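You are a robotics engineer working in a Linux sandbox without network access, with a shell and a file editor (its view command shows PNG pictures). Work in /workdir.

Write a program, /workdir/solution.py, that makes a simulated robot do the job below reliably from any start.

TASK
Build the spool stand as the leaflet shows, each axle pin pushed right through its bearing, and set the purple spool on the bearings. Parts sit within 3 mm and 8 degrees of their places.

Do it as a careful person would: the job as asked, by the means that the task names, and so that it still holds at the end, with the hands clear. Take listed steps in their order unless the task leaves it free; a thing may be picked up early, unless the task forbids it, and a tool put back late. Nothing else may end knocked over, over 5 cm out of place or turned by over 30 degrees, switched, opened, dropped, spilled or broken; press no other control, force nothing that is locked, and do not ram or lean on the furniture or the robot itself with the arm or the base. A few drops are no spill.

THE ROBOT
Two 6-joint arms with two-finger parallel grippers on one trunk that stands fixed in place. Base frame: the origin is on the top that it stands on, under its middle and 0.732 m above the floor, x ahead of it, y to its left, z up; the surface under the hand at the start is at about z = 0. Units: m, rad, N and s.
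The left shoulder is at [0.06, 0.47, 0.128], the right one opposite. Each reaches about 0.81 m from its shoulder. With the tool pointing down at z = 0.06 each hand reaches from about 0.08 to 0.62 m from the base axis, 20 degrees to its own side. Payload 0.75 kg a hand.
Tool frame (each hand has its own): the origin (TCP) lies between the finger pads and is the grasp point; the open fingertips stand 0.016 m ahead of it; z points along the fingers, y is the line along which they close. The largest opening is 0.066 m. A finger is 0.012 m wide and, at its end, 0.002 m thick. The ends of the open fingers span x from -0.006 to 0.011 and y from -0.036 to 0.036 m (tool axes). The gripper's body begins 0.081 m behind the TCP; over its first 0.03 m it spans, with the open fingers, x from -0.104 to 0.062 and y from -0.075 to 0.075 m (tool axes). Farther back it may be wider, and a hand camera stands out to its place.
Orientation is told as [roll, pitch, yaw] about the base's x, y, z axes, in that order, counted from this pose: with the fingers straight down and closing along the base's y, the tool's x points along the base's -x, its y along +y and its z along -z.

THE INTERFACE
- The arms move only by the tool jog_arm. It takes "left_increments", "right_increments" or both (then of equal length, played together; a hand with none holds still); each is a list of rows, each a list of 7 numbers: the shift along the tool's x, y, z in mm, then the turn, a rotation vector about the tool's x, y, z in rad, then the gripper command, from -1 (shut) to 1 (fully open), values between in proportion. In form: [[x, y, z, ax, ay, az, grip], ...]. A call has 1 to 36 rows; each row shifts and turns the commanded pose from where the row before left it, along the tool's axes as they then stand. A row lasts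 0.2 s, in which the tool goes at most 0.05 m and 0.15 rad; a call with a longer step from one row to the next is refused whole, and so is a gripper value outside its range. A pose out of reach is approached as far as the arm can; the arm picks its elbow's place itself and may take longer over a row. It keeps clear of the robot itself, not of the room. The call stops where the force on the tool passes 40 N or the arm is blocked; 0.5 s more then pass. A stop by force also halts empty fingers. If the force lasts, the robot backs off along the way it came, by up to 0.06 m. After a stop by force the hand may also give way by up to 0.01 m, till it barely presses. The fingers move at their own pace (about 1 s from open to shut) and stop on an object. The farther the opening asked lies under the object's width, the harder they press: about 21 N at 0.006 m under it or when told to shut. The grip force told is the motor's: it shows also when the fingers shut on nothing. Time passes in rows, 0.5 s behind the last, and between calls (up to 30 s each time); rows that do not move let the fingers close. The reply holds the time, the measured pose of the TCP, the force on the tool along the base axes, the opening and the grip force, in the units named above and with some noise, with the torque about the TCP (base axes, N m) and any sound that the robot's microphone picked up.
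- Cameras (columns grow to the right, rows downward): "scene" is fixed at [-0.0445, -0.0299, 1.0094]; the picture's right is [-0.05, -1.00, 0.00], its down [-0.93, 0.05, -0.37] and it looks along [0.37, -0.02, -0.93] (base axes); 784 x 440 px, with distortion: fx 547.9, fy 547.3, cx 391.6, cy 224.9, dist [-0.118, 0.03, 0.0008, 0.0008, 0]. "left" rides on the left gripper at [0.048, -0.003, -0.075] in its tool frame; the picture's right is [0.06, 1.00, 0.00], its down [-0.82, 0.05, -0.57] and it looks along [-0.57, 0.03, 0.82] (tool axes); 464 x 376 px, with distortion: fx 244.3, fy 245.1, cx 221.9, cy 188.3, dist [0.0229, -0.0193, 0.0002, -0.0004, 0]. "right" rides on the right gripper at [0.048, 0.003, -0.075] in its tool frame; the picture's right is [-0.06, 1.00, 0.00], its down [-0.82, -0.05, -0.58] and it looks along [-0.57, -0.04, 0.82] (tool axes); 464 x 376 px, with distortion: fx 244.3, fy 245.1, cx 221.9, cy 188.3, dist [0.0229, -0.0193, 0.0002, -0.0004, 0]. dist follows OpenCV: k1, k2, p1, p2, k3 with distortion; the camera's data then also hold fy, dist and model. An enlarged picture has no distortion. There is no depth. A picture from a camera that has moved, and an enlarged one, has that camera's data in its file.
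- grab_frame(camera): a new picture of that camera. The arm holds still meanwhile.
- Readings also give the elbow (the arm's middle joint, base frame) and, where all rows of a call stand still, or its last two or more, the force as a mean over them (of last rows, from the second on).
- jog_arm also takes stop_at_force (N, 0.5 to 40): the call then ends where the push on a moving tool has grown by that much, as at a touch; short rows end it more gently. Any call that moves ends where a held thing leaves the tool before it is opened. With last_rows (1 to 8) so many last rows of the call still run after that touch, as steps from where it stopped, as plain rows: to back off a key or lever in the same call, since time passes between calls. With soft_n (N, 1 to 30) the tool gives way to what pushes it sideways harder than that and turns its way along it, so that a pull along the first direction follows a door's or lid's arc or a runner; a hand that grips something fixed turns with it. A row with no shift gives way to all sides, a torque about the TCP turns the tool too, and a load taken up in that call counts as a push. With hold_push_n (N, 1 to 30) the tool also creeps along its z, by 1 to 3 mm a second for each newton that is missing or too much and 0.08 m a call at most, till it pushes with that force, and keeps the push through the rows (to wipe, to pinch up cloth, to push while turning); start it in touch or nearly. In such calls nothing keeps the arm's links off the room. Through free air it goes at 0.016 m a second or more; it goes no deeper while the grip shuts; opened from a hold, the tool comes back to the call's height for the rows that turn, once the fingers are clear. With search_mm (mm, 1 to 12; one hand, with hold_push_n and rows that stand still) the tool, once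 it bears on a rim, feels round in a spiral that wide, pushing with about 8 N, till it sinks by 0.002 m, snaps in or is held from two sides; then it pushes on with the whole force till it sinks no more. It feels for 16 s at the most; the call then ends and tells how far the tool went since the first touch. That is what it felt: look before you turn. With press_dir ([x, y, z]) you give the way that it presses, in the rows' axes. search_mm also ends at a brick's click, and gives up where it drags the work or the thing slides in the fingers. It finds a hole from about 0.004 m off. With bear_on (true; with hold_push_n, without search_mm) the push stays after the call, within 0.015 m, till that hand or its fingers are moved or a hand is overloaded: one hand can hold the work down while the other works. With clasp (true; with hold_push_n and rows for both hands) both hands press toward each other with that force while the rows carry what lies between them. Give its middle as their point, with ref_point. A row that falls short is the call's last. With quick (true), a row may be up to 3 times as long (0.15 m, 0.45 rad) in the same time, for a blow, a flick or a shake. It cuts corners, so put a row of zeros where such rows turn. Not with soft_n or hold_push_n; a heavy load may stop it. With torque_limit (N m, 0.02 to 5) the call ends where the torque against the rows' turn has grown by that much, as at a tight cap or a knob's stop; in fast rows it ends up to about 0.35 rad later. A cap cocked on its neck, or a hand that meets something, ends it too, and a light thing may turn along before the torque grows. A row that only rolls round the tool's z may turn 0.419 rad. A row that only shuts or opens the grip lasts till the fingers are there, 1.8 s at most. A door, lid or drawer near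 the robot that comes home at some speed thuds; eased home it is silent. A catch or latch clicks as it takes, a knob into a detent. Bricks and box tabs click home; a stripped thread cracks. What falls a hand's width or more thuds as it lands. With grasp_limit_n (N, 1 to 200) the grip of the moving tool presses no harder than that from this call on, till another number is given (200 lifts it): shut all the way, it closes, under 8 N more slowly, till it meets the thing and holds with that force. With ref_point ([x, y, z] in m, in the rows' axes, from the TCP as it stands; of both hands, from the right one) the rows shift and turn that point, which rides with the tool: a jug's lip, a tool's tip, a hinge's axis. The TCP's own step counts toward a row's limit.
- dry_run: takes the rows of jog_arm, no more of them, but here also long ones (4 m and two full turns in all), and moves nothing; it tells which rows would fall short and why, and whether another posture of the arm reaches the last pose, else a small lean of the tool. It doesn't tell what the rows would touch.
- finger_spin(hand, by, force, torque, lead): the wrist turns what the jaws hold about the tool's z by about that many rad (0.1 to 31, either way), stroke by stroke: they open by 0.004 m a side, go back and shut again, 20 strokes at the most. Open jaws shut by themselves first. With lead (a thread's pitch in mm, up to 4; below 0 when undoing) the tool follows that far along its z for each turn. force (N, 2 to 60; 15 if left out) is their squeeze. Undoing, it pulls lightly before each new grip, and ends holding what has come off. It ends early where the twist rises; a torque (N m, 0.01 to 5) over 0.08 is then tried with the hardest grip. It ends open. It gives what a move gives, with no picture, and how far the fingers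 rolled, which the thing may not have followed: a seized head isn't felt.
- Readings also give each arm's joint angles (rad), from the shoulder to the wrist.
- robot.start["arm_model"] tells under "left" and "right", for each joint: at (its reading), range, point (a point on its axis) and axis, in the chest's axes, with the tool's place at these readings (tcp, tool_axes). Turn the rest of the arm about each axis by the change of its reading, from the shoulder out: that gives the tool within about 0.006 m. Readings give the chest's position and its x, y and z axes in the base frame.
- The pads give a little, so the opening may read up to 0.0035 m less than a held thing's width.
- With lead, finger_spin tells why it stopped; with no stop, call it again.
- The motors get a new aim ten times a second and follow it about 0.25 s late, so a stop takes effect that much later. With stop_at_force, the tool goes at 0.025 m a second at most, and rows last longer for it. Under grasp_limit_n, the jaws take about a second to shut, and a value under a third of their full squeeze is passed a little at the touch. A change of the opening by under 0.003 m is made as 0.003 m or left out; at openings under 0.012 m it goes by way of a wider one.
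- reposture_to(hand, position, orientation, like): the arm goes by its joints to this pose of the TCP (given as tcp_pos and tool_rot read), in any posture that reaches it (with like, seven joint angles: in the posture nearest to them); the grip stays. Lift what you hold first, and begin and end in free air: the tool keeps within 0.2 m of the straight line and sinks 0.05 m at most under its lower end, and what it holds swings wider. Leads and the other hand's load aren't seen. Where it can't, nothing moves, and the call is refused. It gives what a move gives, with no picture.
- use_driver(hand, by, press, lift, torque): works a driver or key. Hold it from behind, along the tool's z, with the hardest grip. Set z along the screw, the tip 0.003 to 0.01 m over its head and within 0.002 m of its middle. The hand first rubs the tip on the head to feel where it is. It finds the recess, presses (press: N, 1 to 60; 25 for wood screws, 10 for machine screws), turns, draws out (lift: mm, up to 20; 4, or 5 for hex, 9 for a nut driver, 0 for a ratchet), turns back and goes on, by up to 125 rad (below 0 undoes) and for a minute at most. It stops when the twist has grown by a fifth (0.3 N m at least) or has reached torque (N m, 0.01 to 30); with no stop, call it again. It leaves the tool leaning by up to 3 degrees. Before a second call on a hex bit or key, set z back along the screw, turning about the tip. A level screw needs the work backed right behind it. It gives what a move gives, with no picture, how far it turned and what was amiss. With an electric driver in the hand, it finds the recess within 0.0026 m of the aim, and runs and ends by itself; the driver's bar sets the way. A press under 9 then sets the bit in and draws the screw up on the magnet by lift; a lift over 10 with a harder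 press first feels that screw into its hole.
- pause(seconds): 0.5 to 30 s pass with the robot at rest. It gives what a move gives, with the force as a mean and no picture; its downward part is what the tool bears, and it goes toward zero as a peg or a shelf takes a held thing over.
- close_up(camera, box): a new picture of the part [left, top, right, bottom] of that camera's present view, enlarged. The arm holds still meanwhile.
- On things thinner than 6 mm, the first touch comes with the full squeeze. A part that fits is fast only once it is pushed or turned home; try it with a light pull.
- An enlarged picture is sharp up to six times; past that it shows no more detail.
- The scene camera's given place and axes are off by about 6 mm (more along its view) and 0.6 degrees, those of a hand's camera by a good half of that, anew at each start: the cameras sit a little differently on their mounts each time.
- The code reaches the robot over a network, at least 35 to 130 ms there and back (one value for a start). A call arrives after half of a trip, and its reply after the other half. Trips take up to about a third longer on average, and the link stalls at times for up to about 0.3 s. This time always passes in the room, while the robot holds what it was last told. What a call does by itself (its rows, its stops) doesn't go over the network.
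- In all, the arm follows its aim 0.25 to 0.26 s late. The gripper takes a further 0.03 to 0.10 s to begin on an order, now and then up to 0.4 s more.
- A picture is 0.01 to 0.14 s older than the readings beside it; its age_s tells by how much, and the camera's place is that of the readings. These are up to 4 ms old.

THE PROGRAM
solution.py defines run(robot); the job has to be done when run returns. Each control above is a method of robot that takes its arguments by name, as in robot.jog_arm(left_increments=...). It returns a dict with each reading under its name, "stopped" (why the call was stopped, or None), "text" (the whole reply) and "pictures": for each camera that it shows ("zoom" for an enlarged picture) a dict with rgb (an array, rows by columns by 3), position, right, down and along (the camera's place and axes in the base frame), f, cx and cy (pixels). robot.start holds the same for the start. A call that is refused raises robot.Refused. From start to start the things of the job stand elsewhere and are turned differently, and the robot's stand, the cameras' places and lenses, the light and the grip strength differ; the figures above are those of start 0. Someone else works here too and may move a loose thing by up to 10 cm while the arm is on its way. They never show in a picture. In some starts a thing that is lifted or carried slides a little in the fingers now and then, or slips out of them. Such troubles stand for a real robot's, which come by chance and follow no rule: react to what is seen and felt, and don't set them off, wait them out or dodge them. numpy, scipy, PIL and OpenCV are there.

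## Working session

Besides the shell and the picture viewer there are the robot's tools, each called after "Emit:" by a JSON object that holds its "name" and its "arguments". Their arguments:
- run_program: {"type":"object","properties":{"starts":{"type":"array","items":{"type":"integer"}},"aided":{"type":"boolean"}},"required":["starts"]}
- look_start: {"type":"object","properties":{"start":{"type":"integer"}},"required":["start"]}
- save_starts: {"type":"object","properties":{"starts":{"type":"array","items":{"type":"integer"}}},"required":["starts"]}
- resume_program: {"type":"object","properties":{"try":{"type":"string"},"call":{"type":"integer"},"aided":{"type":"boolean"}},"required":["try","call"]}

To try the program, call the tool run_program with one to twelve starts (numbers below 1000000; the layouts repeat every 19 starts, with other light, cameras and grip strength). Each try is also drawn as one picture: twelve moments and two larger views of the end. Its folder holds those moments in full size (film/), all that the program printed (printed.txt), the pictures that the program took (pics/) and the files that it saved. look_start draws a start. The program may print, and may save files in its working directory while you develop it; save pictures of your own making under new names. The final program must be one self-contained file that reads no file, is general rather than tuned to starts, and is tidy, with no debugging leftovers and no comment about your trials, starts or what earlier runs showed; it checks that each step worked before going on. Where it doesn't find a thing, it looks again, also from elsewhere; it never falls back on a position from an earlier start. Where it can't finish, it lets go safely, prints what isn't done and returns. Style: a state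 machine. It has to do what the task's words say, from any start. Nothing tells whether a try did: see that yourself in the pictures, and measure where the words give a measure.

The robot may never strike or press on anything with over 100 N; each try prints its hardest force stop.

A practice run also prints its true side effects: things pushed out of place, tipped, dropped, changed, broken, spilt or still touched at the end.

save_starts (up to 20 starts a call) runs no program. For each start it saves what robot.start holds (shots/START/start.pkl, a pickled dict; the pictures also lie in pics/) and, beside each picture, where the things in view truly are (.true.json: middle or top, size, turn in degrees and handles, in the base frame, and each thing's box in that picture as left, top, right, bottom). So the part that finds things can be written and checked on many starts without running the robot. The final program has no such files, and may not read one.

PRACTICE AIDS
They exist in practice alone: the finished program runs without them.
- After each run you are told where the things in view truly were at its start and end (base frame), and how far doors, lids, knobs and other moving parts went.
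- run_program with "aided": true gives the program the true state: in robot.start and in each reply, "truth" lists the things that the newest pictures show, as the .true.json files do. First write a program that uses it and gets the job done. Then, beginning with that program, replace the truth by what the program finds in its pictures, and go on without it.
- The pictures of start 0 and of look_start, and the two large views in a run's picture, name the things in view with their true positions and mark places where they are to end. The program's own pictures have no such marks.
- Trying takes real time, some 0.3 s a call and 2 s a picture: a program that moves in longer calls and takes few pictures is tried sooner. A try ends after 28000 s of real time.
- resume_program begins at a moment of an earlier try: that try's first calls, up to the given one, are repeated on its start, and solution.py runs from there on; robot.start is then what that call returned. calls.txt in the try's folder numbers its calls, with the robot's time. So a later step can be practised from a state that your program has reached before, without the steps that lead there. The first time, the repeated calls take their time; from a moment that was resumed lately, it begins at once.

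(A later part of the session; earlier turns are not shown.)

```bash
cd /workdir; cat dev/src/d_hand.py dev/src/e_room.py; sed -n 1,260p dev/src/f_job.py
```

```text
# ---------------------------------------------------------------- hands and their cameras

OFFSET_SIGMAS = np.array([0.014, 0.010, 0.010, 0.04, 0.025, 0.04])


class Hand(Drive):
    """An arm with its camera. It learns how far its joints are from their readings by looking at the stand."""

    def __init__(self, robot, name):
        super().__init__(robot, name)
        self.side = np.sign(self.shoulder[1])
        self.camera = Camera(robot, name)
        self.mount = inv(self.chain.forward(self.q)[0]) @ self.camera.first.pose
        self.tip_in_camera = inv(self.mount) @ FINGERTIP
        self.thing, self.held = None, None
        self.state, self.covariance = np.zeros(9), np.zeros((9, 9))

    def forget_offsets(self):
        self.state[:6], self.body.zero = 0, self.chain.zero
        self.covariance = np.diag(np.r_[OFFSET_SIGMAS, 0, 0, 0] ** 2)

    def expect_stand(self, pose, distance, angle):
        """Takes the stand to be at a pose, give or take that much."""
        self.state[6:] = pose[0, 3], pose[1, 3], heading(pose)
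        self.covariance[6:], self.covariance[:, 6:] = 0, 0
        self.covariance[6:, 6:] = np.diag(np.square([distance, distance, angle]))

    @property
    def stand(self):
        x, y, angle = self.state[6:]
        return shift(x, y, BOARD_Z) @ turn(z=angle)

    def learn(self, look, fit):
        """One Kalman step on the joints' offsets and the stand's place, from a fit of the stand."""
        def seen(state):
            self.state, self.body.zero = state, self.chain.zero - state[:6]
            look.camera = self.tip(look.q) @ inv(self.tip_in_camera)
            return to_twist(inv(fit.pose) @ inv(look.camera) @ self.stand)

        prior = state = self.state
        lever = np.eye(6)
        lever[:3, 3:] = np.cross(np.eye(3), -apply(inv(fit.pose), self.tip_in_camera[:3, 3])).T
        noise = fit.covariance + lever @ np.diag(np.square([0.7] * 3 + [rad(0.3)] * 3)) @ lever.T
        for _ in range(2):
            miss = seen(state)
            jacobian = np.transpose([(seen(state + step) - miss) / 1e-4 for step in np.eye(9) * 1e-4])
            gain = self.covariance @ jacobian.T @ inv(jacobian @ self.covariance @ jacobian.T + noise)
            state = prior - gain @ (miss + jacobian @ (prior - state))
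        seen(state)
        self.covariance = (np.eye(9) - gain @ jacobian) @ self.covariance
        fit.place = look.camera @ fit.pose

    def look(self):
        view = self.camera.picture()
        q = self.chain.inverse(view.pose @ inv(self.mount), self.q)
        self.q = self.q if q is None else q
        look = Look(view, self.tip() @ inv(self.tip_in_camera),
                    [apply(self.tip_in_camera, solid) for solid in hand_solids(self.width)])
        look.q = self.q
        return look

    def enlarge(self, look, shape, place, margin):
        """Adds to a look an enlarged picture of a thing."""
        look.views.append(self.camera.enlarged(np.vstack(shape.placed(inv(look.camera) @ place)), margin))

    def find_fingers(self, views):
        """Measures where the fingertips are in the camera's frame, from the pictures that show them best."""
        shape, expected = fingers(self.width), inv(self.mount) @ FINGERTIP
        sigmas, reaches = [6, 6, 6, 0.01, 0.01, 0.01], [5, 4, 3, 2.1, 1, 1]
        fit = max((track([view], shape, slide(view, shape, expected, 12), sigmas, reaches, expected=expected)
                   for view in views), key=lambda fit: fit.support)
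        if fit.support > 0.7:
            self.tip_in_camera = track(views, shape, fit.pose, sigmas, [1, 1], expected=expected).pose
        return fit.support > 0.7

    def take(self, thing, held):
        """Notes what the fingers hold, and its pose in their frame."""
        self.thing, self.held = thing, held
        self.load = 0.3 if thing and thing.shape is SPOOL else 0.0

    def load_solids(self):
        return self.thing.shape.placed(self.tip() @ self.held) if self.thing else []


# ---------------------------------------------------------------- what is known of the room

FIXTURE_TOP = BOARD_Z + 8
PARTS_TOP = BOARD_Z + 30
TALLEST = BOARD_Z + 2 * SPOOL_RADIUS


class Thing:
    """A thing and where it was last seen."""

    def __init__(self, shape, place):
        self.shape, self.place = shape, place

    @property
    def at(self):
        return self.place[:3, 3]

    @property
    def upended(self):
        """Whether its axis points up."""
        return abs(self.place[2, 1]) > 0.7

    def distance(self, points):
        return self.shape.distance(apply(inv(self.place), points)).min()

    def strays(self, place, distance, angle):
        """Whether another place differs from its own by more than that."""
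        along = self.place[:3, 1] @ place[:3, 1]
        return norm(place[:3, 3] - self.at) > distance or (along if self.shape is PIN else abs(along)) < np.cos(rad(angle))


class Pocket:
    """One of the four places for a bearing and its pin; the poses are in the stand's frame."""

    def __init__(self, x, side):
        self.seat = shift(x, side * RAIL_Y, AXLE_Z)
        self.hole = shift(x, side * WALL_Y, AXLE_Z) @ turn(z=np.pi * (side > 0))
        self.has_bearing = self.has_pin = self.pin_home = False
        self.pin_gap, self.pushes = 0.0, 0


class Room:
    """The board, the things on it and what the hands have to keep clear of."""

    def __init__(self):
        self.board = self.stand = self.spool = self.cradle = None
        self.loose = []
        self.pockets = [Pocket(x, side) for side in (1, -1) for x in (AXLE_X, -AXLE_X)]

    def level(self, point):
        """The height of the ground at a point; None where no part is looked for, as on the leaflet."""
        x, y, _ = apply(inv(self.board), point)
        if not (-BOARD_X - 150 < x < BOARD_X + 30 and abs(y) < BOARD_Y + 150):
            return None
        return BOARD_Z if abs(x) < BOARD_X and abs(y) < BOARD_Y else 0.0

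    def fitted(self):
        """The heads of the pins that are in the stand."""
        return [Thing(PIN, self.stand.place @ pocket.hole) for pocket in self.pockets if pocket.has_pin]

    def things(self):
        return [thing for thing in (self.stand, self.spool) if thing] + self.loose

    def clearance(self, points, skip=()):
        """How near points come to the robot's post, to the leaflet that leans back behind the board, or to a thing."""
        gaps = [(norm(points[:, :2] - [5, 0], axis=1) - np.where(points[:, 2] < 70, 55, 32)).min()]
        if self.board is not None:
            x, _, z = apply(inv(self.board), points).T
            gaps.append((BOARD_X + 25 + 0.36 * z - x).min())
        if not self.spool:
            gaps.append(points[:, 2].min() - TALLEST)
        others = self.things() + (self.fitted() if self.stand not in skip else [])
        return min(gaps + [thing.distance(points) for thing in others if thing not in skip])

    def note(self, shape, place):
        """Keeps a pin or bearing that was seen, unless it is one that is already in the stand."""
        thing = Thing(shape, place)
        for pocket in self.pockets:
            fitted, pose = (pocket.has_pin, pocket.hole) if shape is PIN else (pocket.has_bearing, pocket.seat)
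            if fitted and norm((self.stand.place @ pose)[:2, 3] - thing.at[:2]) < 24:
                return None
        self.loose = [other for other in self.loose if other.shape is not shape or norm(other.at - thing.at) > 14] + [thing]
        return thing


# ---------------------------------------------------------------- ways to look at things and to hold them

PIN_GRIP = shift(0, -9, -3) @ posture(-90, 20)
PIN_SIGHT = shift(0, -10, 22) @ PIN_GRIP
PIN_START = SHAFT_LENGTH + 3
LEANS = (0, -10, 10, -20, 20, -30, 30, -40, 40)
STAND_REACHES = [10, 7, 5, 3, 3, 2, 1.2, 1.0]


def sights(point, facings, leans, distances, ahead=0):
    """Fingertip poses from which the hand's camera sees a point that lies so far along the fingers and so far ahead."""
    return [shift(*point) @ posture(facing, lean) @ shift(ahead, 0, -distance)
            for distance in distances for lean in leans for facing in facings]


def close_sights(thing, aside=0):
    """Poses for a close look at a thing; with aside, from that many degrees farther round it and from farther off."""
    facing, leans, distance, ahead = {PIN: (-90, (20, 0, -20), 30, 0), BEARING: (90, (-10, 0, -25), 32, 20),
                                      SPOOL: (0, (20, 0, -20, -35), 100, 10)}[thing.shape]
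    facing += np.degrees(heading(thing.place)) + aside
    return [pose for sides in ((0, 180), (45, 225, 135, 315), (90, 270)) for pose in
            sights(thing.at, np.add(facing, sides), leans, np.add(distance + 30 * bool(aside), (0, 40)), ahead)]


def grips(thing):
    """Fingertip poses to take a thing by, the best first."""
    place = thing.place
    if thing.shape is PIN:
        return [] if thing.upended else [place @ PIN_GRIP] + [
            place @ shift(0, -HEAD_LENGTH / 2, -2) @ posture(facing, lean) for lean in LEANS[:7] for facing in (-90, 90)]
    if thing.upended:
        return [shift(*thing.at) @ shift(z=-2.5) @ posture(facing, -48) @ shift(x=-3.5) for facing in range(0, 360, 15)]
    above = 45 if thing.shape is SPOOL else 3
    return [place @ posture(facing, lean) @ shift(z=-above) for lean in LEANS for facing in (0, 180)]


def settings(place, held):
    """Fingertip poses that bring a round thing to a place, however it is turned about its axis; upright hands first."""
    poses = [place @ turn(z=flip) @ turn(y=rad(angle)) @ inv(held) for angle in range(0, 360, 5) for flip in (0, np.pi)]
    return sorted((pose for pose in poses if pose[2, 2] < -0.65), key=lambda pose: pose[2, 2])


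def over_walls(pose, width):
    """A pose in the stand's frame, raised or lowered till the fingertips are just clear of the rails."""
    lowest = apply(pose, np.vstack([finger(width, side, 1) for side in (1, -1)]))[:, 2].min()
    return shift(z=RAIL_TOP + 2.3 - lowest) @ pose


# ---------------------------------------------------------------- moving and looking

class Crew:
    """Both hands and the scene camera at work in the room, one hand at a time."""

    def __init__(self, robot):
        self.hands = [Hand(robot, name) for name in ("left", "right")]
        self.scene, self.scene_error = Camera(robot, "scene"), np.eye(4)
        self.room = Room()
        self.margin = 30

    def nearest_first(self, point):
        return sorted(self.hands, key=lambda hand: norm(hand.shoulder - point))

    def pick(self, hand, poses, skip=(), width=OPEN):
        """The first pose that the hand reaches with room to spare, else the first that it just reaches; or None."""
        points, second_best = hand_points(width), None
        for pose in poses:
            placed = apply(pose, points)
            room = min(self.room.clearance(placed, list(skip) + [hand.thing]), placed[points[:, 2] < -80, 2].min() - BOARD_Z)
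            q = hand.solve(pose, 0.15) if room > self.margin / 3 else None
            if q is not None and room > self.margin and q[2] > 0.75 and abs(q[5]) < 2.6:
                return pose
            if q is not None and second_best is None:
                second_best = pose
        return second_best

    def need(self, hand, poses, skip=(), width=OPEN):
        pose = self.pick(hand, poses, skip, width)
        if pose is None:
            raise Trouble(f"the {hand.name} hand has no room or reach for its next step")
        return pose

    def route(self, hand, q, target, width):
        """Up, across and down to a pose, as low as the way is clear; or None."""
        points = hand_points(width)
        load = np.vstack(hand.thing.shape.placed(hand.held)) if hand.thing else points

        def clear(pose):
            own, carried = apply(pose, points), apply(pose, load)
            return min(self.room.clearance(np.vstack([own, carried]), [hand.thing]),
                       own[:, 2].min() - PARTS_TOP, carried[:, 2].min() - FIXTURE_TOP) > self.margin

        for height in range(55, 320, 12):
            up, over = (shift(z=max(0, height - pose[2, 3])) @ pose for pose in (hand.tip(q), target))
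            if clear(up) and clear(over):
                rise, above = hand.line(q, up), hand.solve(over, 0.03)
                if rise is None or above is None:
                    return None
                across, down = hand.swing(rise[-1], above), hand.line(above, target)
                if down and all(clear(hand.tip(between)) for between in across):
                    return rise + across + across[-1:] + down
        return None

    def travel(self, hand, target, opening=None):
        """Takes a hand to a pose, once the other one is out of the way."""
        for other in self.hands:
            if other is not hand:
                self.rest(other)
        self.move(hand, target, opening)

    def move(self, hand, target, opening):
        width = max(hand.width, opening or 0)
        path = self.route(hand, hand.q, target, width)
        if path is None:
            back = self.route(hand, hand.q, self.resting_pose(hand), width)
            onward = back and self.route(hand, back[-1], target, width)
            path = onward and back + onward
        if not path:
            raise Trouble(f"no clear way for the {hand.name} hand")
        hand.follow(path, opening)

    @staticmethod
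    def resting_pose(hand):
        return shift(*hand.shoulder) @ shift(220, hand.side * 20, 110) @ DOWN

    def rest(self, hand):
        if not hand.synced or norm(gap(hand.tip(), self.resting_pose(hand))[:3]) > 40:
            self.move(hand, self.resting_pose(hand), None if hand.thing else OPEN)

    def scene_look(self):
        return Look(self.scene.picture(), inv(self.scene_error) @ self.scene.first.pose)

    def look_from(self, hand, poses):
        """A look from the best of some poses, or None where none will do."""
        pose = self.pick(hand, poses)
        if pose is None:
            return None
        self.travel(hand, pose, OPEN)
        return hand.look()

    def overviews(self, aims):
        """Looks and their cameras: by the scene camera, then by the hands' at each of some points from two sides."""
        for hand in self.hands:
            self.rest(hand)
        yield self.scene_look(), self.scene
        for aim, facing in itertools.product(aims, (90, 0)):
            hand = self.nearest_first(aim)[0]
            facings = np.degrees(heading(self.room.board)) + hand.side * (facing + np.array([0, 180, -25, 25]))
            look = self.look_from(hand, sights(aim, facings, (-10, 5, -25), (110, 160, 210), 80))
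            if look:
                yield look, hand.camera

    def find_rack(self):
        """The middle of the largest dark patch on the board, which is where the bearings are kept."""
        room, points = self.room, apply(self.room.board, grid(BOARD_X - 8, BOARD_Y - 8, 4))
        for hand in self.hands:
            self.rest(hand)
        hidden_by = [solid for thing in room.things() for solid in thing.shape.placed(thing.place)]
        return best_place(darkness(self.scene_look().top_view(points, hidden_by)), points, np.ones((9, 41)))[1]

    def fit_stand(self, look, expected, hidden_by=(), sigmas=(8, 2, 0.015, 0.08)):
        """Fits the stand where it is expected, or else wherever the picture shows it."""
        def places():
            yield expected
            for place in look.spot(STAND, self.room.level):
                yield place @ turn(z=np.pi * (np.cos(heading(place) - heading(expected)) < 0))

        for place in places():
            fit = look.find(STAND, place, resting(place, *sigmas), STAND_REACHES, 3 * sigmas[0], hidden_by)
            if fit.support > 0.7 and fit.count > 50:
                return fit
        return None

    def see_stand(self, hand, look, hidden_by=()):
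        """The stand's place as this hand sees it now."""
        fit = self.fit_stand(look, self.room.stand.place, hidden_by)
        if fit is None:
            raise Trouble("the stand is not to be seen where it was")
        hand.expect_stand(fit.place, 5, 0.05)
        hand.learn(look, fit)
        self.room.stand.place = hand.stand
        return fit.place

    def calibrate(self, hand):
        """Looks at the stand from three sides, to learn where the hand and its fingertips truly are."""
        stand, side, sightings = self.room.stand, hand.side, []
        hand.forget_offsets()
        hand.expect_stand(stand.place, 15, 0.03)
        hidden_by = SPOOL.placed(self.room.spool.place) if self.room.spool else []
        for facing, lean, distance in ((90, 22, 130), (0, 0, 90), (90, 22, 60), (40, 10, 120), (-40, 0, 150), (130, 10, 150)):
            look = self.look_from(hand, sights(stand.at, [side * facing], (lean, lean - 15, lean - 30),
                                               np.add(distance, (0, 40, 80, 120, 160)), 10))
            fit = look and self.fit_stand(look, hand.stand, hidden_by, (12, 8, 0.06, 0.1))
            if fit:
                hand.enlarge(look, STAND, fit.place, 5)
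                fit = look.find(STAND, fit.place, resting(fit.place, 8, 8, 0.05, 0.1), STAND_REACHES[4:], 0, hidden_by)
                hand.learn(look, fit)
                sightings.append((look, fit))
            if len(sightings) >= 3 and hand.find_fingers([look.view for look, _ in sightings]):
                hand.forget_offsets()
                hand.expect_stand(hand.stand, 30, 0.1)
                for look, fit in sightings:
                    hand.learn(look, fit)
                return
        raise Trouble(f"the {hand.name} hand could not get its bearings from the stand")

    def find_cradle(self, hand):
        """The place between the chocks, where the spool cannot roll."""
        room, points = self.room, apply(self.room.board, grid(BOARD_X - 8, BOARD_Y - 8, 2) + [0, 0, CHOCK_TOP / 2])
        hidden_by = SPOOL.placed(room.spool.place) + STAND.placed(room.stand.place)
        darks = [darkness(self.scene_look().top_view(points, hidden_by))]
        for back in (0, 80, -60):
            aim = apply(room.board, [0, hand.side * (0.7 * BOARD_Y + back), 0])
            look = self.look_from(hand, sights(aim, np.array([0, -30, 30, -90]) * hand.side, (25, 10, -5), (170, 200, 240)))
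            if look:
                darks.append(darkness(look.top_view(points, hidden_by)))
            dark = darks[0]
            for newer in darks[1:]:
                dark = np.where(np.isnan(newer), dark, newer)
            score, point = find_chocks(dark, points)
            if score > 0.4 and len(darks) > 1:
                return shift(point[0], point[1], BOARD_Z + SPOOL_RADIUS) @ turn(z=heading(room.board))
        raise Trouble("the chocks for the spool are not to be seen")

    def free_places(self):
        """Points of the bare board, those that both hands reach best first."""
        points = apply(self.room.board, grid(BOARD_X, BOARD_Y, 4))
        bare = np.pad(darkness(self.scene_look().top_view(points))[1:-1, 1:-1] < 0.5, 1)
        wide = 4 * cv2.distanceTransform(bare.astype(np.uint8), cv2.DIST_L2, 5) > 26
        points = [point for point in points[::5, ::5][wide[::5, ::5]] if self.room.clearance(point[None]) > 36]
        return sorted(points, key=lambda point: max(norm(point - hand.shoulder) for hand in self.hands))


# ---------------------------------------------------------------- the job

class Job(Crew):
    """The state machine: each state is a method that does one step, checks it and returns the next state."""

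    MOST_TROUBLES, MOST_STEPS = 14, 260

    def __init__(self, robot):
        super().__init__(robot)
        self.refusal = robot.Refused
        self.calibrated = self.spool_seated = False
        self.hand = self.thing = self.pocket = self.goal = self.wanted = self.lost_near = self.bare = None

    def run(self, state):
        troubles = 0
        for _ in range(self.MOST_STEPS):
            try:
                state = state()
            except (Trouble, self.refusal) as trouble:
                print(f"Trouble in {state.__name__}: {trouble}")
                state, troubles = self.recover, troubles + 1
            if state is None or troubles > self.MOST_TROUBLES:
                break
        self.finish()

    def survey(self):
```

```bash
cd /workdir; sed -n 260,640p dev/src/f_job.py
```

```text
    def survey(self):
        """With both hands out of the way, finds the board, the stand and the spool."""
        room = self.room
        for hand in self.hands:
            self.rest(hand)
        look = self.scene_look()
        if room.board is None or not self.calibrated:
            clearness, board = find_board(look)
            if clearness < 0.25:
                raise Trouble("the kit board is not to be seen")
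            room.board = board
        self.watch(look)
        if not room.stand:
            self.wanted = STAND
            return self.search
        return self.choose if self.calibrated else self.get_bearings

    def watch(self, look):
        """Notes the stand and the spool where a look shows them, unless that is about where they were."""
        room = self.room
        for shape, known in ((STAND, room.stand), (SPOOL, room.spool)):
            for place in look.spot(shape, room.level, 0.75 if known else 0.45)[:1]:
                place = levelled(look.find(shape, place, resting(place, 10, 1, 0.01, 0.2), [10, 7, 5, 4, 3]).place)
                if not known:
                    setattr(room, "stand" if shape is STAND else "spool", Thing(shape, place))
                elif known.strays(place, 25, 15):
                    known.place = place @ turn(z=np.pi * (np.cos(heading(place) - heading(known.place)) < 0))

    def get_bearings(self):
        """Both hands learn where they are; the scene camera's error follows from that."""
        room = self.room
        for hand in self.hands[::-1]:
            self.calibrate(hand)
        error = shift(*room.stand.at - np.mean([hand.stand[:3, 3] for hand in self.hands], axis=0))
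        error[2, 3] = 0
        self.scene_error, room.board = error @ self.scene_error, inv(error) @ room.board
        for thing in room.things():
            thing.place = inv(error) @ thing.place
        self.calibrated, self.margin = True, 10
        return self.choose

    def search(self):
        """Looks for the wanted kind of thing from one place after another: first where it is likeliest, then all over."""
        room, shape = self.room, self.wanted
        near, self.lost_near = self.find_rack() if self.lost_near is None else self.lost_near, None
        points = apply(room.board, grid(BOARD_X + 100, BOARD_Y + 100, 25).reshape(-1, 3))
        points = np.array(sorted((point for point in points if room.level(point) is not None), key=lambda point: norm(point - near)))
        all_over = sorted(apply(room.board, grid(0, 280, 140)[0]), key=lambda point: norm(point - near))
        for aims, within in (([near], points[norm(points - near, axis=1) < 100]), (all_over, points)):
            for look, camera in self.overviews(aims):
                close = within if camera is self.scene else within[norm(within - look.camera[:3, 3], axis=1) < 400]
                for part in itertools.chain([look], look.tiles(camera, close) if shape in (PIN, BEARING) else ()):
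                    if shape in (STAND, SPOOL):
                        self.watch(part)
                    else:
                        for place in part.spot(shape, room.level, 0.4):
                            room.note(shape, place)
                    if any(thing.shape is shape for thing in room.things()):
                        return self.choose if self.calibrated else self.get_bearings
        raise Trouble("a part is nowhere to be seen")

    def spool_in_the_way(self):
        room, points = self.room, hand_points(30)
        if room.cradle is not None and not room.spool.strays(room.cradle, 30, 20):
            return False
        poses = [pocket.hole @ shift(0, -back, up) @ PIN_GRIP for pocket in room.pockets if not pocket.pin_home
                 for back, up in ((0, 0), (PIN_START + 8, 0), (PIN_START + 8, 30))]
        poses += [pocket.seat @ shift(z=up) @ DOWN for pocket in room.pockets if not pocket.has_bearing for up in (10, 40)]
        return any(room.spool.distance(apply(room.stand.place @ pose, points)) < 18 for pose in poses)

    def choose(self):
        """Decides what comes next in the leaflet's order, and which hand takes which thing for it."""
        room = self.room
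        if self.spool_seated:
            return None
        self.watch(self.scene_look())
        empty = [pocket for pocket in room.pockets if not pocket.has_bearing]
        unpinned = [pocket for pocket in room.pockets if not pocket.pin_home]
        if not room.spool or not unpinned:
            self.wanted, self.goal = SPOOL, self.set_spool
        elif self.spool_in_the_way():
            self.wanted, self.goal = SPOOL, self.park_spool
        elif empty:
            self.wanted, self.goal, self.pocket = BEARING, self.seat_bearing, empty[0]
        else:
            self.wanted, self.goal, self.pocket = PIN, self.insert_pin, unpinned[0]
            if self.pocket.has_pin:
                self.hand = self.fitter()
                return self.check_pin
        things = sorted((thing for thing in room.things() if thing.shape is self.wanted),
                        key=lambda thing: norm(thing.at - room.stand.at))
        if not things:
            return self.search
        if self.wanted is PIN:
            fitter = self.fitter()
            for thing in things:
                if self.pick(fitter, grips(thing)[:1], [thing], 32) is not None:
                    self.hand, self.thing = fitter, thing
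                    return self.locate
            self.goal = self.relay_pin
        for thing in things:
            for hand in self.nearest_first(thing.at):
                if self.pick(hand, grips(thing), [thing], 32) is not None:
                    self.hand, self.thing = hand, thing
                    return self.prepare
        room.loose = []
        raise Trouble("no hand can get at the next part")

    def fitter(self):
        """The hand that pushes in the pin of the present pocket: the one on that side."""
        return self.nearest_first(apply(self.room.stand.place @ self.pocket.hole, [0, -100, 0]))[0]

    def prepare(self):
        """Finds where a thing that is only to be put aside can go, while the hand is still empty."""
        if self.goal == self.park_spool and self.room.cradle is None:
            self.room.cradle = self.find_cradle(self.hand)
        elif self.goal == self.relay_pin:
            self.bare = self.free_places()
        return self.locate

    def locate(self):
        """Takes a close look at the chosen thing."""
        hand, thing, room = self.hand, self.thing, self.room
        shape = thing.shape
        for aside in (0, 135, 60):
            look = self.look_from(hand, close_sights(thing, aside))
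            if look and shape is not SPOOL:
                look.view = look.views[0] = hand.camera.enlarged(apply(inv(look.camera), [thing.at]), 24)
            places = look.spot(shape, room.level, 0.4) if look else []
            for place in sorted(places, key=lambda place: norm(place[:3, 3] - thing.at))[:1]:
                fit = look.find(shape, place, resting(place, 4, 1, 0.01, 0.15), [6, 4, 3, 2, 1, 1] if shape is SPOOL else [3, 2, 1.5, 1, 0.7])
                if fit.support > 0.55:
                    strayed = thing.strays(fit.place, 15, 25)
                    thing.place = fit.place if abs(fit.place[2, 1]) > 0.7 else levelled(fit.place)
                    return self.choose if strayed else self.grasp
        self.forget(thing)
        return self.choose

    def forget(self, thing):
        self.lost_near = thing.at
        self.room.loose = [other for other in self.room.loose if other is not thing]
        if thing is self.room.spool:
            self.room.spool = None

    def grasp(self):
        """Takes the chosen thing and lifts it."""
        hand, thing = self.hand, self.thing
        width, opening, height = {PIN: (HEAD_WIDTH, 32, 22), SPOOL: (SPOOL_WIDTH, OPEN, 42),
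                                  BEARING: (2 * BEARING_RADIUS, 38, 20) if thing.upended else (BEARING_WIDTH, 24, 22)}[thing.shape]
        grip = self.pick(hand, grips(thing)[:1 if self.goal == self.insert_pin else None], [thing], opening)
        if grip is None:
            return self.choose
        self.travel(hand, shift(z=height) @ grip, opening)
        hand.go(grip, step=8)
        if not hand.settle(grip, [2, 1.5, 2] if thing.shape is SPOOL else [1, 1, 0.9]) and gap(hand.tip(), grip)[2] < -3:
            raise Trouble("the fingers did not get down to the part")
        hand.grip(0)
        if not -2.5 < hand.width - width < 1.5:
            self.forget(thing)
            raise Trouble(f"the fingers closed to {hand.width:.1f} mm, not to the part's {width:.0f} mm")
        x, _, z = (inv(hand.tip()) @ grip)[:3, 3]
        hand.take(thing, shift(x, 0, z) @ inv(grip) @ thing.place)
        self.room.loose = [other for other in self.room.loose if other is not thing]
        hand.go(shift(z=22) @ grip, step=8, free=False)
        return self.goal

    def let_go(self, hand, opening, rise):
        hand.take(None, None)
        hand.grip(opening)
        hand.go(shift(z=rise) @ hand.tip(), step=12)

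    def put_down(self, hand, pose, opening, rise):
        """Sets the held thing down on the board, with the fingertips at that pose."""
        thing, held = hand.thing, hand.held
        self.travel(hand, shift(z=16) @ pose)
        hand.settle(shift(z=16) @ pose, [1.5, 1.5, 2])
        hand.go(shift(z=-1) @ pose, step=4, free=False)
        thing.place = pose @ held
        self.let_go(hand, opening, rise)

    def park_spool(self):
        hand, spool = self.hand, self.thing
        self.see_held_spool(hand, hand.look())
        self.put_down(hand, self.need(hand, settings(self.room.cradle, hand.held), width=SPOOL_WIDTH), OPEN, 45)
        spool.place = self.room.cradle
        return self.choose

    def see_held_spool(self, hand, look):
        fit = look.find(SPOOL, hand.tip() @ hand.held, [6, 0.7, 6, 0.02, 0.01, 0.02], [8, 5, 3, 2, 1])
        if fit.support > 0.6:
            hand.held = inv(hand.tip()) @ fit.place

    def seat_bearing(self):
        """Lowers the held bearing into its pocket and lets it drop."""
        hand, pocket, room = self.hand, self.pocket, self.room
        stand = room.stand.place
        poses = [stand @ over_walls(pose, hand.width) for pose in settings(pocket.seat, hand.held)]
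        release = inv(stand) @ self.need(hand, poses, [room.stand], hand.width + 12)
        depth = RAIL_TOP + BEARING_RADIUS - (release @ hand.held)[2, 3]
        hover = shift(z=depth + 2) @ release
        self.travel(hand, stand @ shift(z=5) @ hover)
        seen = self.see_stand(hand, hand.look(), hand.load_solids())
        if Thing(STAND, stand).strays(seen, 12, 8):
            return self.seat_bearing
        hand.go(seen @ hover)
        hand.settle(seen @ hover, [1.2, 0.5, 1], apply(inv(release), (release @ hand.held)[:3, 3] - [0, 0, 10]), seen[:3, :3])
        hand.go(seen @ release, step=4, free=False)
        if gap(hand.tip(), seen @ release)[2] < -3:
            raise Trouble("the bearing did not go into the slot")
        self.let_go(hand, hand.width + 13, 25)
        return self.check_bearing

    def check_bearing(self):
        hand, pocket = self.hand, self.pocket
        look = hand.look()
        stand = self.see_stand(hand, look)
        hand.enlarge(look, BEARING, stand @ pocket.seat, 14)
        pocket.has_bearing = shows_seated_bearing(look, stand, pocket.seat)
        if not pocket.has_bearing:
            self.lost_near = (stand @ pocket.seat)[:3, 3]
            raise Trouble("the bearing is not in its pocket")
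        return self.choose

    def relay_pin(self):
        """Lays the held pin down where the hand that is to fit it can take it."""
        hand, pin, fitter = self.hand, self.thing, self.fitter()
        for point in self.bare[:40]:
            places = [shift(*point) @ rest for rest in PIN.rests[:24:2]]
            places = [place for place in places if self.pick(hand, [place @ inv(hand.held)], width=32) is not None]
            grip = self.pick(fitter, [place @ PIN_GRIP for place in places], width=32)
            if grip is not None:
                self.put_down(hand, grip @ inv(PIN_GRIP) @ inv(hand.held), 30, 25)
                self.room.loose.append(pin)
                return self.choose
        raise Trouble("no free place to pass the pin on")

    def see_pin_and_stand(self, hand):
        """Measures the held pin and the stand in one look; returns the pose of the pin's hole."""
        look = hand.look()
        hand.enlarge(look, PIN, hand.tip() @ hand.held, 8)
        fit = look.find(PIN, hand.tip() @ hand.held, [1, 3, 2, 0.08, 0.03, 0.02], [3, 2, 1, 1])
        if fit.support < 0.6:
            raise Trouble("the pin is not in the fingers as it was taken")
        hand.held = inv(hand.tip_in_camera) @ fit.pose
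        return self.see_stand(hand, look, hand.load_solids()) @ self.pocket.hole

    def insert_pin(self):
        """Lines the held pin up with its hole and pushes it in."""
        hand, pocket, room = self.hand, self.pocket, self.room
        hole = room.stand.place @ pocket.hole
        self.travel(hand, self.need(hand, [hole @ shift(0, -PIN_START - 8, 2) @ inv(hand.held)], [room.stand], 24))
        seen = self.see_pin_and_stand(hand)
        if Thing(STAND, hole).strays(seen, 12, 8):
            return self.insert_pin
        for _ in range(4):
            start = seen @ shift(y=-PIN_START) @ inv(hand.held)
            hand.go(start, step=6)
            hand.settle(start, [0.6, 1.5, 0.6], apply(hand.held, [0, SHAFT_LENGTH, 0]), seen[:3, :3])
            seen = self.see_pin_and_stand(hand)
            if norm(apply(inv(seen) @ hand.tip() @ hand.held, [0, SHAFT_LENGTH, 0])[::2]) < 1.0:
                break
        pin, held = hand.thing, hand.held
        hand.take(None, None)
        pocket.has_pin = True
        hand.go(seen @ shift(y=1.5) @ inv(held), step=2, free=False)
        seen = self.see_stand(hand, hand.look(), PIN.placed(hand.tip() @ held)) @ pocket.hole
        if (inv(seen) @ hand.tip() @ held)[1, 3] < -8:
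            hand.go(hand.tip() @ held @ shift(y=-PIN_START) @ inv(held), step=3, free=False)
            hand.take(pin, held)
            pocket.has_pin = False
            raise Trouble("the pin pushed the stand along and did not go in")
        hand.grip(26)
        hand.go(seen @ PIN_SIGHT, step=8)
        return self.check_pin

    def check_pin(self):
        """Measures the gap between the pin's head and the wall."""
        hand, pocket, room = self.hand, self.pocket, self.room
        hole = room.stand.place @ pocket.hole
        if norm(gap(hand.tip(), hole @ PIN_SIGHT)[:3]) > 10:
            self.travel(hand, hole @ PIN_SIGHT, 26)
        look = hand.look()
        hole = self.see_stand(hand, look, PIN.placed(hole)[:1]) @ pocket.hole
        hand.enlarge(look, PIN, hole @ shift(y=-4), 10)
        fit = look.find(PIN_HEAD, hole, [1, 8, 1, 0.03, 0.2, 0.03], [3, 2, 1, 1], 18)
        off = (inv(hole) @ fit.place)[:3, 3]
        pocket.has_pin = fit.support > 0.6 and norm(off[::2]) < 3.5
        pocket.pin_gap, pocket.pin_home = -off[1], pocket.has_pin and off[1] > -0.8
        if not pocket.has_pin:
            self.lost_near = hole[:3, 3]
            raise Trouble("the pin is not in its hole")
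        return self.choose if pocket.pin_home else self.push_pin_home

    def push_pin_home(self):
        """Pushes on the end of the pin's head with the shut fingertips."""
        hand, pocket = self.hand, self.pocket
        pocket.pushes += 1
        if pocket.pushes > 4:
            raise Trouble("the pin does not go home")
        touch = self.room.stand.place @ pocket.hole @ shift(0, -HEAD_LENGTH, 0.5) @ posture(-90, 20) @ shift(x=-5)
        back = shift(*(self.room.stand.place @ pocket.hole)[:3, 1] * -(pocket.pin_gap + 7))
        hand.go(shift(z=22) @ back @ touch, opening=1)
        hand.go(back @ touch, step=6)
        hand.settle(back @ touch, [1, 1, 1])
        hand.go(shift(*unit(-back[:3, 3]) * 1.5) @ touch, step=2, free=False)
        hand.go(back @ touch, step=4)
        hand.go(shift(z=22) @ back @ touch, opening=26)
        return self.check_pin

    def set_spool(self):
        """Sets the held spool on the bearings."""
        hand, room = self.hand, self.room
        stand = room.stand.place
        release = inv(stand) @ self.need(hand, settings(stand @ shift(z=SPOOL_Z), hand.held), width=SPOOL_WIDTH)
        aside = np.sign(apply(inv(stand), hand.shoulder)[1]) * 105
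        self.travel(hand, self.need(hand, [stand @ shift(x, aside, 12) @ release for x in (-30, 0)], width=SPOOL_WIDTH))
        look = hand.look()
        held = hand.held
        self.see_held_spool(hand, look)
        seen = self.see_stand(hand, look, hand.load_solids())
        if Thing(STAND, stand).strays(seen, 30, 10):
            return self.set_spool
        release = room.stand.place @ release @ held @ inv(hand.held)
        self.travel(hand, shift(z=13) @ release)
        hand.settle(shift(z=13) @ release, [1.5, 0.8, 1.5], apply(inv(release), (release @ hand.held)[:3, 3] - [0, 0, 65]),
                    seen[:3, :3])
        hand.go(shift(z=-2) @ release, step=3, free=False)
        if gap(hand.tip(), release)[2] < -3.5:
            raise Trouble("the spool did not get down to the bearings")
        room.spool.place = room.stand.place @ shift(z=SPOOL_Z)
        self.let_go(hand, OPEN, 45)
        return self.check_spool

    def check_spool(self):
        hand, room = self.hand, self.room
        look = self.look_from(hand, close_sights(room.spool))
        if look is None:
            raise Trouble("no way to look at the spool")
        seat = room.stand.place @ shift(z=SPOOL_Z)
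        fit = look.find(SPOOL, seat, resting(seat, 5, 5, 0.04, 0.1), [8, 5, 3, 2, 1, 1], 15)
        stand = self.fit_stand(look, room.stand.place, SPOOL.placed(fit.place), (2, 2, 0.015, 0.03))
        off = to_twist(inv(stand.place @ shift(z=SPOOL_Z) if stand else seat) @ fit.place)
        self.spool_seated = fit.support > 0.6 and np.abs(off[:3]).max() < 3 and norm(off[3::2]) < rad(5)
        if not self.spool_seated:
            raise Trouble("the spool does not sit on the bearings")
        return self.choose

    def recover(self):
        """After a trouble: up and away, with what is still held; else a fresh look at everything."""
        for hand in self.hands:
            if hand.thing and hand.width < 3:
                hand.thing.place = hand.tip() @ hand.held
                self.forget(hand.thing)
                hand.take(None, None)
            if not hand.thing and hand.opening == 0:
                hand.grip(min(hand.width + 14, OPEN))
            if hand is self.hand:
                hand.go(shift(z=25) @ hand.tip(), step=10, free=False)
        if self.hand and self.hand.thing:
            self.watch(self.scene_look())
            return self.goal
        return self.survey

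    def finish(self):
        """Takes the hands away and tells what is not done."""
        for hand in self.hands:
            try:
                self.rest(hand)
            except (Trouble, self.refusal) as trouble:
                print(f"The {hand.name} hand stays where it is: {trouble}")
        pockets = self.room.pockets
        missing = [f"{count} {name}" for name, count in (("bearing(s)", sum(not pocket.has_bearing for pocket in pockets)),
                                                         ("pin(s)", sum(not pocket.pin_home for pocket in pockets)),
                                                         ("spool", int(not self.spool_seated))) if count]
        print("Not done: " + ", ".join(missing) + " not in place." if missing else "The stand is built and the spool is on it.")


def run(robot):
    job = Job(robot)
    job.run(job.survey)
```

```bash
cd /workdir; cat dev/dbg.py dev/rec.py dev/mk.sh dev/tr.sh dev/pc.py dev/ld.py; ls runs | tail -5; ls runs/015_start9 | head -20
```

```text
# ======== dev tracing
import functools as _ft, traceback as _tb, os as _os
_LOG=open('trace.txt','w');_R=[None]
def tw(T): return (to_twist(T)*[1,1,1,57.3,57.3,57.3]).round(1)
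def log(*a): print(_R[0].n,*a,file=_LOG,flush=True)
_NM={id(STAND):'stand',id(PIN):'pin',id(PIN_HEAD):'head',id(BEARING):'bearing',id(SPOOL):'spool'}
def _wrap(cls,name,after):
    f=getattr(cls,name)
    @_ft.wraps(f)
    def g(self,*a,**k):
        r=f(self,*a,**k);after(self,r,*a,**k);return r
    setattr(cls,name,g)
_FITS=[]
def _find(s,r,shape,place,*a,**k):
    log('   find',_NM.get(id(shape),'?'),round(float(r.support),2),r.count,'at',tw(r.place),'moved',tw(inv(place)@r.place))
    _FITS.append((_R[0].n,_NM.get(id(shape),'?'),r.pose,s.camera,s.blockers))
_wrap(Look,'find',_find)
_wrap(Look,'spot',lambda s,r,shape,*a,**k: log('   spot',_NM[id(shape)],[(*p[:3,3].round().astype(int).tolist(),'up' if abs(p[2,1])>.7 else round(np.degrees(heading(p)))) for p in r]) if shape not in(STAND,SPOOL) or not r else None)
_wrap(Drive,'settle',lambda s,r,t,*a,**k: log('   settle',r,(gap(s.tip(),t)*[1,1,1,57,57,57]).round(1),'q',s.q))
_wrap(Drive,'grip',lambda s,r,o: log('   grip',round(o),'->',round(s.width,1)))
_wrap(Drive,'go',lambda s,r,t,*a,**k: log('   go',(gap(s.tip(),t)*[1,1,1,57,57,57]).round(1),'w',round(s.width,1),s.force) if not k.get('free',True) else None)
_wrap(Hand,'find_fingers',lambda s,r,v: log('   fingers',r,tw(inv(FINGERTIP)@s.mount@s.tip_in_camera)))
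_wrap(Crew,'calibrate',lambda s,r,h: log('  calibrated',h.name,(h.state[:6]*1e3).round(),tw(h.stand)))
_wrap(Crew,'find_cradle',lambda s,r,h: log('  cradle',tw(inv(s.room.stand.place)@r)))
_wrap(Job,'see_pin_and_stand',lambda s,r,h: log('  pin in hand',tw(PIN_GRIP@h.held),'tip at hole',apply(inv(r)@h.tip()@h.held,[0,SHAFT_LENGTH,0]).round(1),tw(inv(r)@h.tip()@h.held)[3:]))
_wrap(Crew,'find_rack',lambda s,r: log('  rack',r))
def _trace(name):
    f=globals()[name]
    def g(*a,**k):
        r=f(*a,**k);log('  ',name,r[0] if isinstance(r,tuple) else r,np.round(getattr(a[0],'shares',0),2));return r
    globals()[name]=g
for _n in('shows_seated_bearing','find_chocks','find_board'): _trace(_n)
import io as _io,types as _ty
_CK={}
class _P(_pk.Pickler):
    def persistent_id(s,o):
        if isinstance(o,Rec): return ('robot',)
        if isinstance(o,np.ndarray): return ('none',) if o.size>100000 else None
        if isinstance(o,_ty.MethodType): return ('method',o.__name__)
        if isinstance(o,type) and o.__name__=='Refused': return ('refused',)
        if isinstance(o,(type,Shape)):
            for k,v in globals().items():
                if v is o: return ('g',k)
def _checkpoint(job,name):
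    b=_io.BytesIO();_P(b).dump(job.__dict__);_CK.setdefault(_R[0].n,(name,b.getvalue()))
def restore(robot,run,call):
    import glob
    name,b=_pk.load(open(glob.glob(f'/workdir/runs/{run}')[0]+'/ck.pkl','rb'))[call];job=Job.__new__(Job)
    class U(_pk.Unpickler):
        def persistent_load(s,p): return {'robot':lambda:robot,'none':lambda:None,'method':lambda:getattr(job,p[1]),'refused':lambda:robot.Refused,'g':lambda:globals()[p[1]]}[p[0]]()
    job.__dict__.update(U(_io.BytesIO(b)).load());robot.n=call
    return job,getattr(job,name)
def _state(name):
    f=getattr(Job,name)
    @_ft.wraps(f)
    def g(self):
        log(name.upper(),self.hand and self.hand.name,'t',_R[0].last.get('t',''))
        _checkpoint(self,name)
        try: return f(self)
        except Exception as e: log('  !!',repr(e));raise
    setattr(Job,name,g)
for _n in 'survey get_bearings search choose prepare locate grasp park_spool seat_bearing check_bearing relay_pin insert_pin push_pin_home check_pin set_spool check_spool recover topple_pin inspect finish'.split():
    if hasattr(Job,_n): _state(_n)
def run(robot):
    robot=_R[0]=Rec(robot)
    try: main(robot)
    except Exception: log(_tb.format_exc());print(_tb.format_exc()[-900:])
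    finally: robot.save();_pk.dump(_CK,open('ck.pkl','wb'));_pk.dump(_FITS,open('fits.pkl','wb'));print('calls',robot.n)
def main(robot):
    Job.MOST_TROUBLES=2;job=Job(robot);job.run(job.survey)

# ======== dev recorder
import pickle as _pk, time as _tm
np.set_printoptions(precision=2,suppress=True,linewidth=170)
class Rec:
    def __init__(s,robot):
        s._r=robot;s.start=robot.start;s.Refused=robot.Refused;s.log=[];s.n=0;s.last=robot.start
    def __getattr__(s,k):
        f=getattr(s._r,k)
        def g(**kw):
            r=f(**kw);s.n+=1
            d={a:b for a,b in r.items() if a!='pictures'}
            d['pictures']={c:{a:b for a,b in p.items() if a!='rgb'} for c,p in r.get('pictures',{}).items()}
            s.log.append((s.n,k,kw,d));s.last=r
            return r
        return g
    def save(s):
        _pk.dump((dict(s.start,pictures={c:{a:b for a,b in p.items() if a!='rgb'} for c,p in s.start['pictures'].items()}),s.log),open('rec.pkl','wb'))
#!/bin/bash
# mk.sh probe.py : sources + recorder + probe -> solution.py
cd /workdir; cat $(ls dev/src/*.py | grep -v "${2:-NONE}") dev/rec.py $1 > solution.py; python3 -m py_compile solution.py
#!/bin/bash
# tr.sh run_dir [from_call] [to_call]: compact trace
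awk -v a=${2:-0} -v b=${3:-99999} '$1+0>=a && $1+0<=b' /workdir/runs/$1*/trace.txt | grep -v "spot stand \[\]\|spot spool \[\]\|spot bearing \[\]\|spot pin \[\]\| CHOOSE\| PREPARE" | sed 's/  */ /g; s/\[ /[/g; s/\. /  /g;s/  */ /g' | cut -c1-170
# pc.py run start cols width call...  -> sheet of the pictures of those calls
import sys;sys.path.insert(0,'dev')
from ld import *
st,log,P=load(sys.argv[1],sys.argv[2]);cs=[int(a) for a in sys.argv[5:]];Q=[p for c in cs for p in P if p['call']==c]
sheet([rgb(p)['rgb'] for p in Q],'/tmp/a.png',int(sys.argv[3]),int(sys.argv[4]) or None,[f"c{p['call']} {p['camera']}" for p in Q])
import pickle,glob,os,sys,numpy as np
from PIL import Image
np.set_printoptions(precision=2,suppress=True,linewidth=170)
def rundir(r,s=None):
    return sorted(glob.glob(f'/workdir/runs/{int(r):03d}_start{"*" if s is None else s}'))[0]
def load(r,s=None):
    d=rundir(r,s);st,log=pickle.load(open(d+'/rec.pkl','rb'))
    fs=[f for f in sorted(glob.glob(d+'/pics/*.png'),key=lambda f:int(os.path.basename(f).split('_')[0])) if not os.path.basename(f).startswith('000')]
    pics=[];last=st
    n=sum(len(e[3]['pictures']) for e in log);fs=fs[len(fs)-n:]
    for e in log:
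        if 't' in e[3]: last=e[3]
        for c,p in e[3]['pictures'].items():
            p['file']=fs[len(pics)];p['call']=e[0];p['camera']=e[2].get('camera');p['last']=last;p['truth']=e[3].get('truth');p['zoom']=c=='zoom';pics.append(p)
    return st,log,pics
def rgb(p):
    p['rgb']=np.asarray(Image.open(p['file']).convert('RGB'));return p
def sheet(ims,out,cols=4,w=None,labels=None):
    from PIL import ImageDraw
    ims=[Image.fromarray(i) for i in ims]
    if w: ims=[im.resize((w,int(im.height*w/im.width)),Image.LANCZOS) for im in ims]
    cw=max(i.width for i in ims);ch=max(i.height for i in ims)
    W=Image.new('RGB',(cw*cols,ch*((len(ims)+cols-1)//cols)))
    for i,im in enumerate(ims):
        if labels: ImageDraw.Draw(im).text((3,3),str(labels[i]),fill=(255,0,0))
        W.paste(im,((i%cols)*cw,(i//cols)*ch))
    W.save(out)
def source(*names):
    g={}
    for f in sorted(glob.glob('/workdir/dev/src/*.py')):
        if not names or os.path.basename(f)[0] in names: exec(compile(open(f).read(),f,'exec'),g)
    return g
if __name__=='__main__':
    # ld.py run start cols width idx...
    st,log,P=load(sys.argv[1],sys.argv[2]);ii=[int(a) for a in sys.argv[5:]] or range(len(P))
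    sheet([rgb(P[i])['rgb'] for i in ii],'/tmp/a.png',int(sys.argv[3]),int(sys.argv[4]) or None,[f"{i} c{P[i]['call']} {P[i]['camera']}" for i in ii])
012_start5
013_start5
014_start5
015_start5
015_start9
calls.txt
ck.pkl
film
film.png
fits.pkl
pics
printed.txt
rec.pkl
solution.py
trace.txt
```

```bash
cd /workdir; dev/tr.sh 015_start9 | grep -n "!!\|^[0-9]* [A-Z]" | cut -d: -f2- | tr '\n' ';' | cut -c1-3000; echo; cat runs/015_start9/printed.txt
```

```text
0 SURVEY None t 0.0;5 GET_BEARINGS None t ;29 LOCATE right t ;31 GRASP right t ;35 PARK_SPOOL right t 72.5;41 SEARCH right t ;50 LOCATE left t ;53 GRASP left t ;57 SEAT_BEARING left t 107.6;63 !! Trouble('the bearing did not go into the slot');63 RECOVER left t 117.5;65 SEAT_BEARING left t ;71 CHECK_BEARING left t 128.5;74 SEARCH left t ;84 LOCATE left t ;88 LOCATE left t ;91 GRASP left t ;96 SEAT_BEARING left t 159.5;102 CHECK_BEARING left t 169.0;105 LOCATE left t ;108 GRASP left t ;113 SEAT_BEARING left t 184.7;120 CHECK_BEARING left t 199.2;123 SEARCH left t ;172 LOCATE left t ;176 LOCATE left t ;179 GRASP left t ;184 SEAT_BEARING left t 255.1;196 CHECK_BEARING left t 272.0;199 SEARCH left t ;203 LOCATE left t ;206 GRASP left t ;210 INSERT_PIN left t 296.2;227 CHECK_PIN left t 321.5;229 PUSH_PIN_HOME left t ;235 CHECK_PIN left t 331.9;238 LOCATE left t ;249 LOCATE left t ;252 GRASP left t ;257 INSERT_PIN left t 367.2;273 CHECK_PIN left t 392.7;275 PUSH_PIN_HOME left t ;280 CHECK_PIN left t 401.7;285 LOCATE left t ;289 GRASP left t ;293 RELAY_PIN left t 422.9;299 LOCATE right t ;303 GRASP right t ;308 INSERT_PIN right t 454.8;308 !! Trouble('the right hand has no room or reach for its next step');308 RECOVER right t 454.8;310 INSERT_PIN right t ;310 !! Trouble('the right hand has no room or reach for its next step');310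 FINISH right t ;

Trouble in seat_bearing: the bearing did not go into the slot
Trouble in insert_pin: the right hand has no room or reach for its next step
Trouble in insert_pin: the right hand has no room or reach for its next step
Not done: 2 pin(s), 1 spool not in place.
calls 311
```

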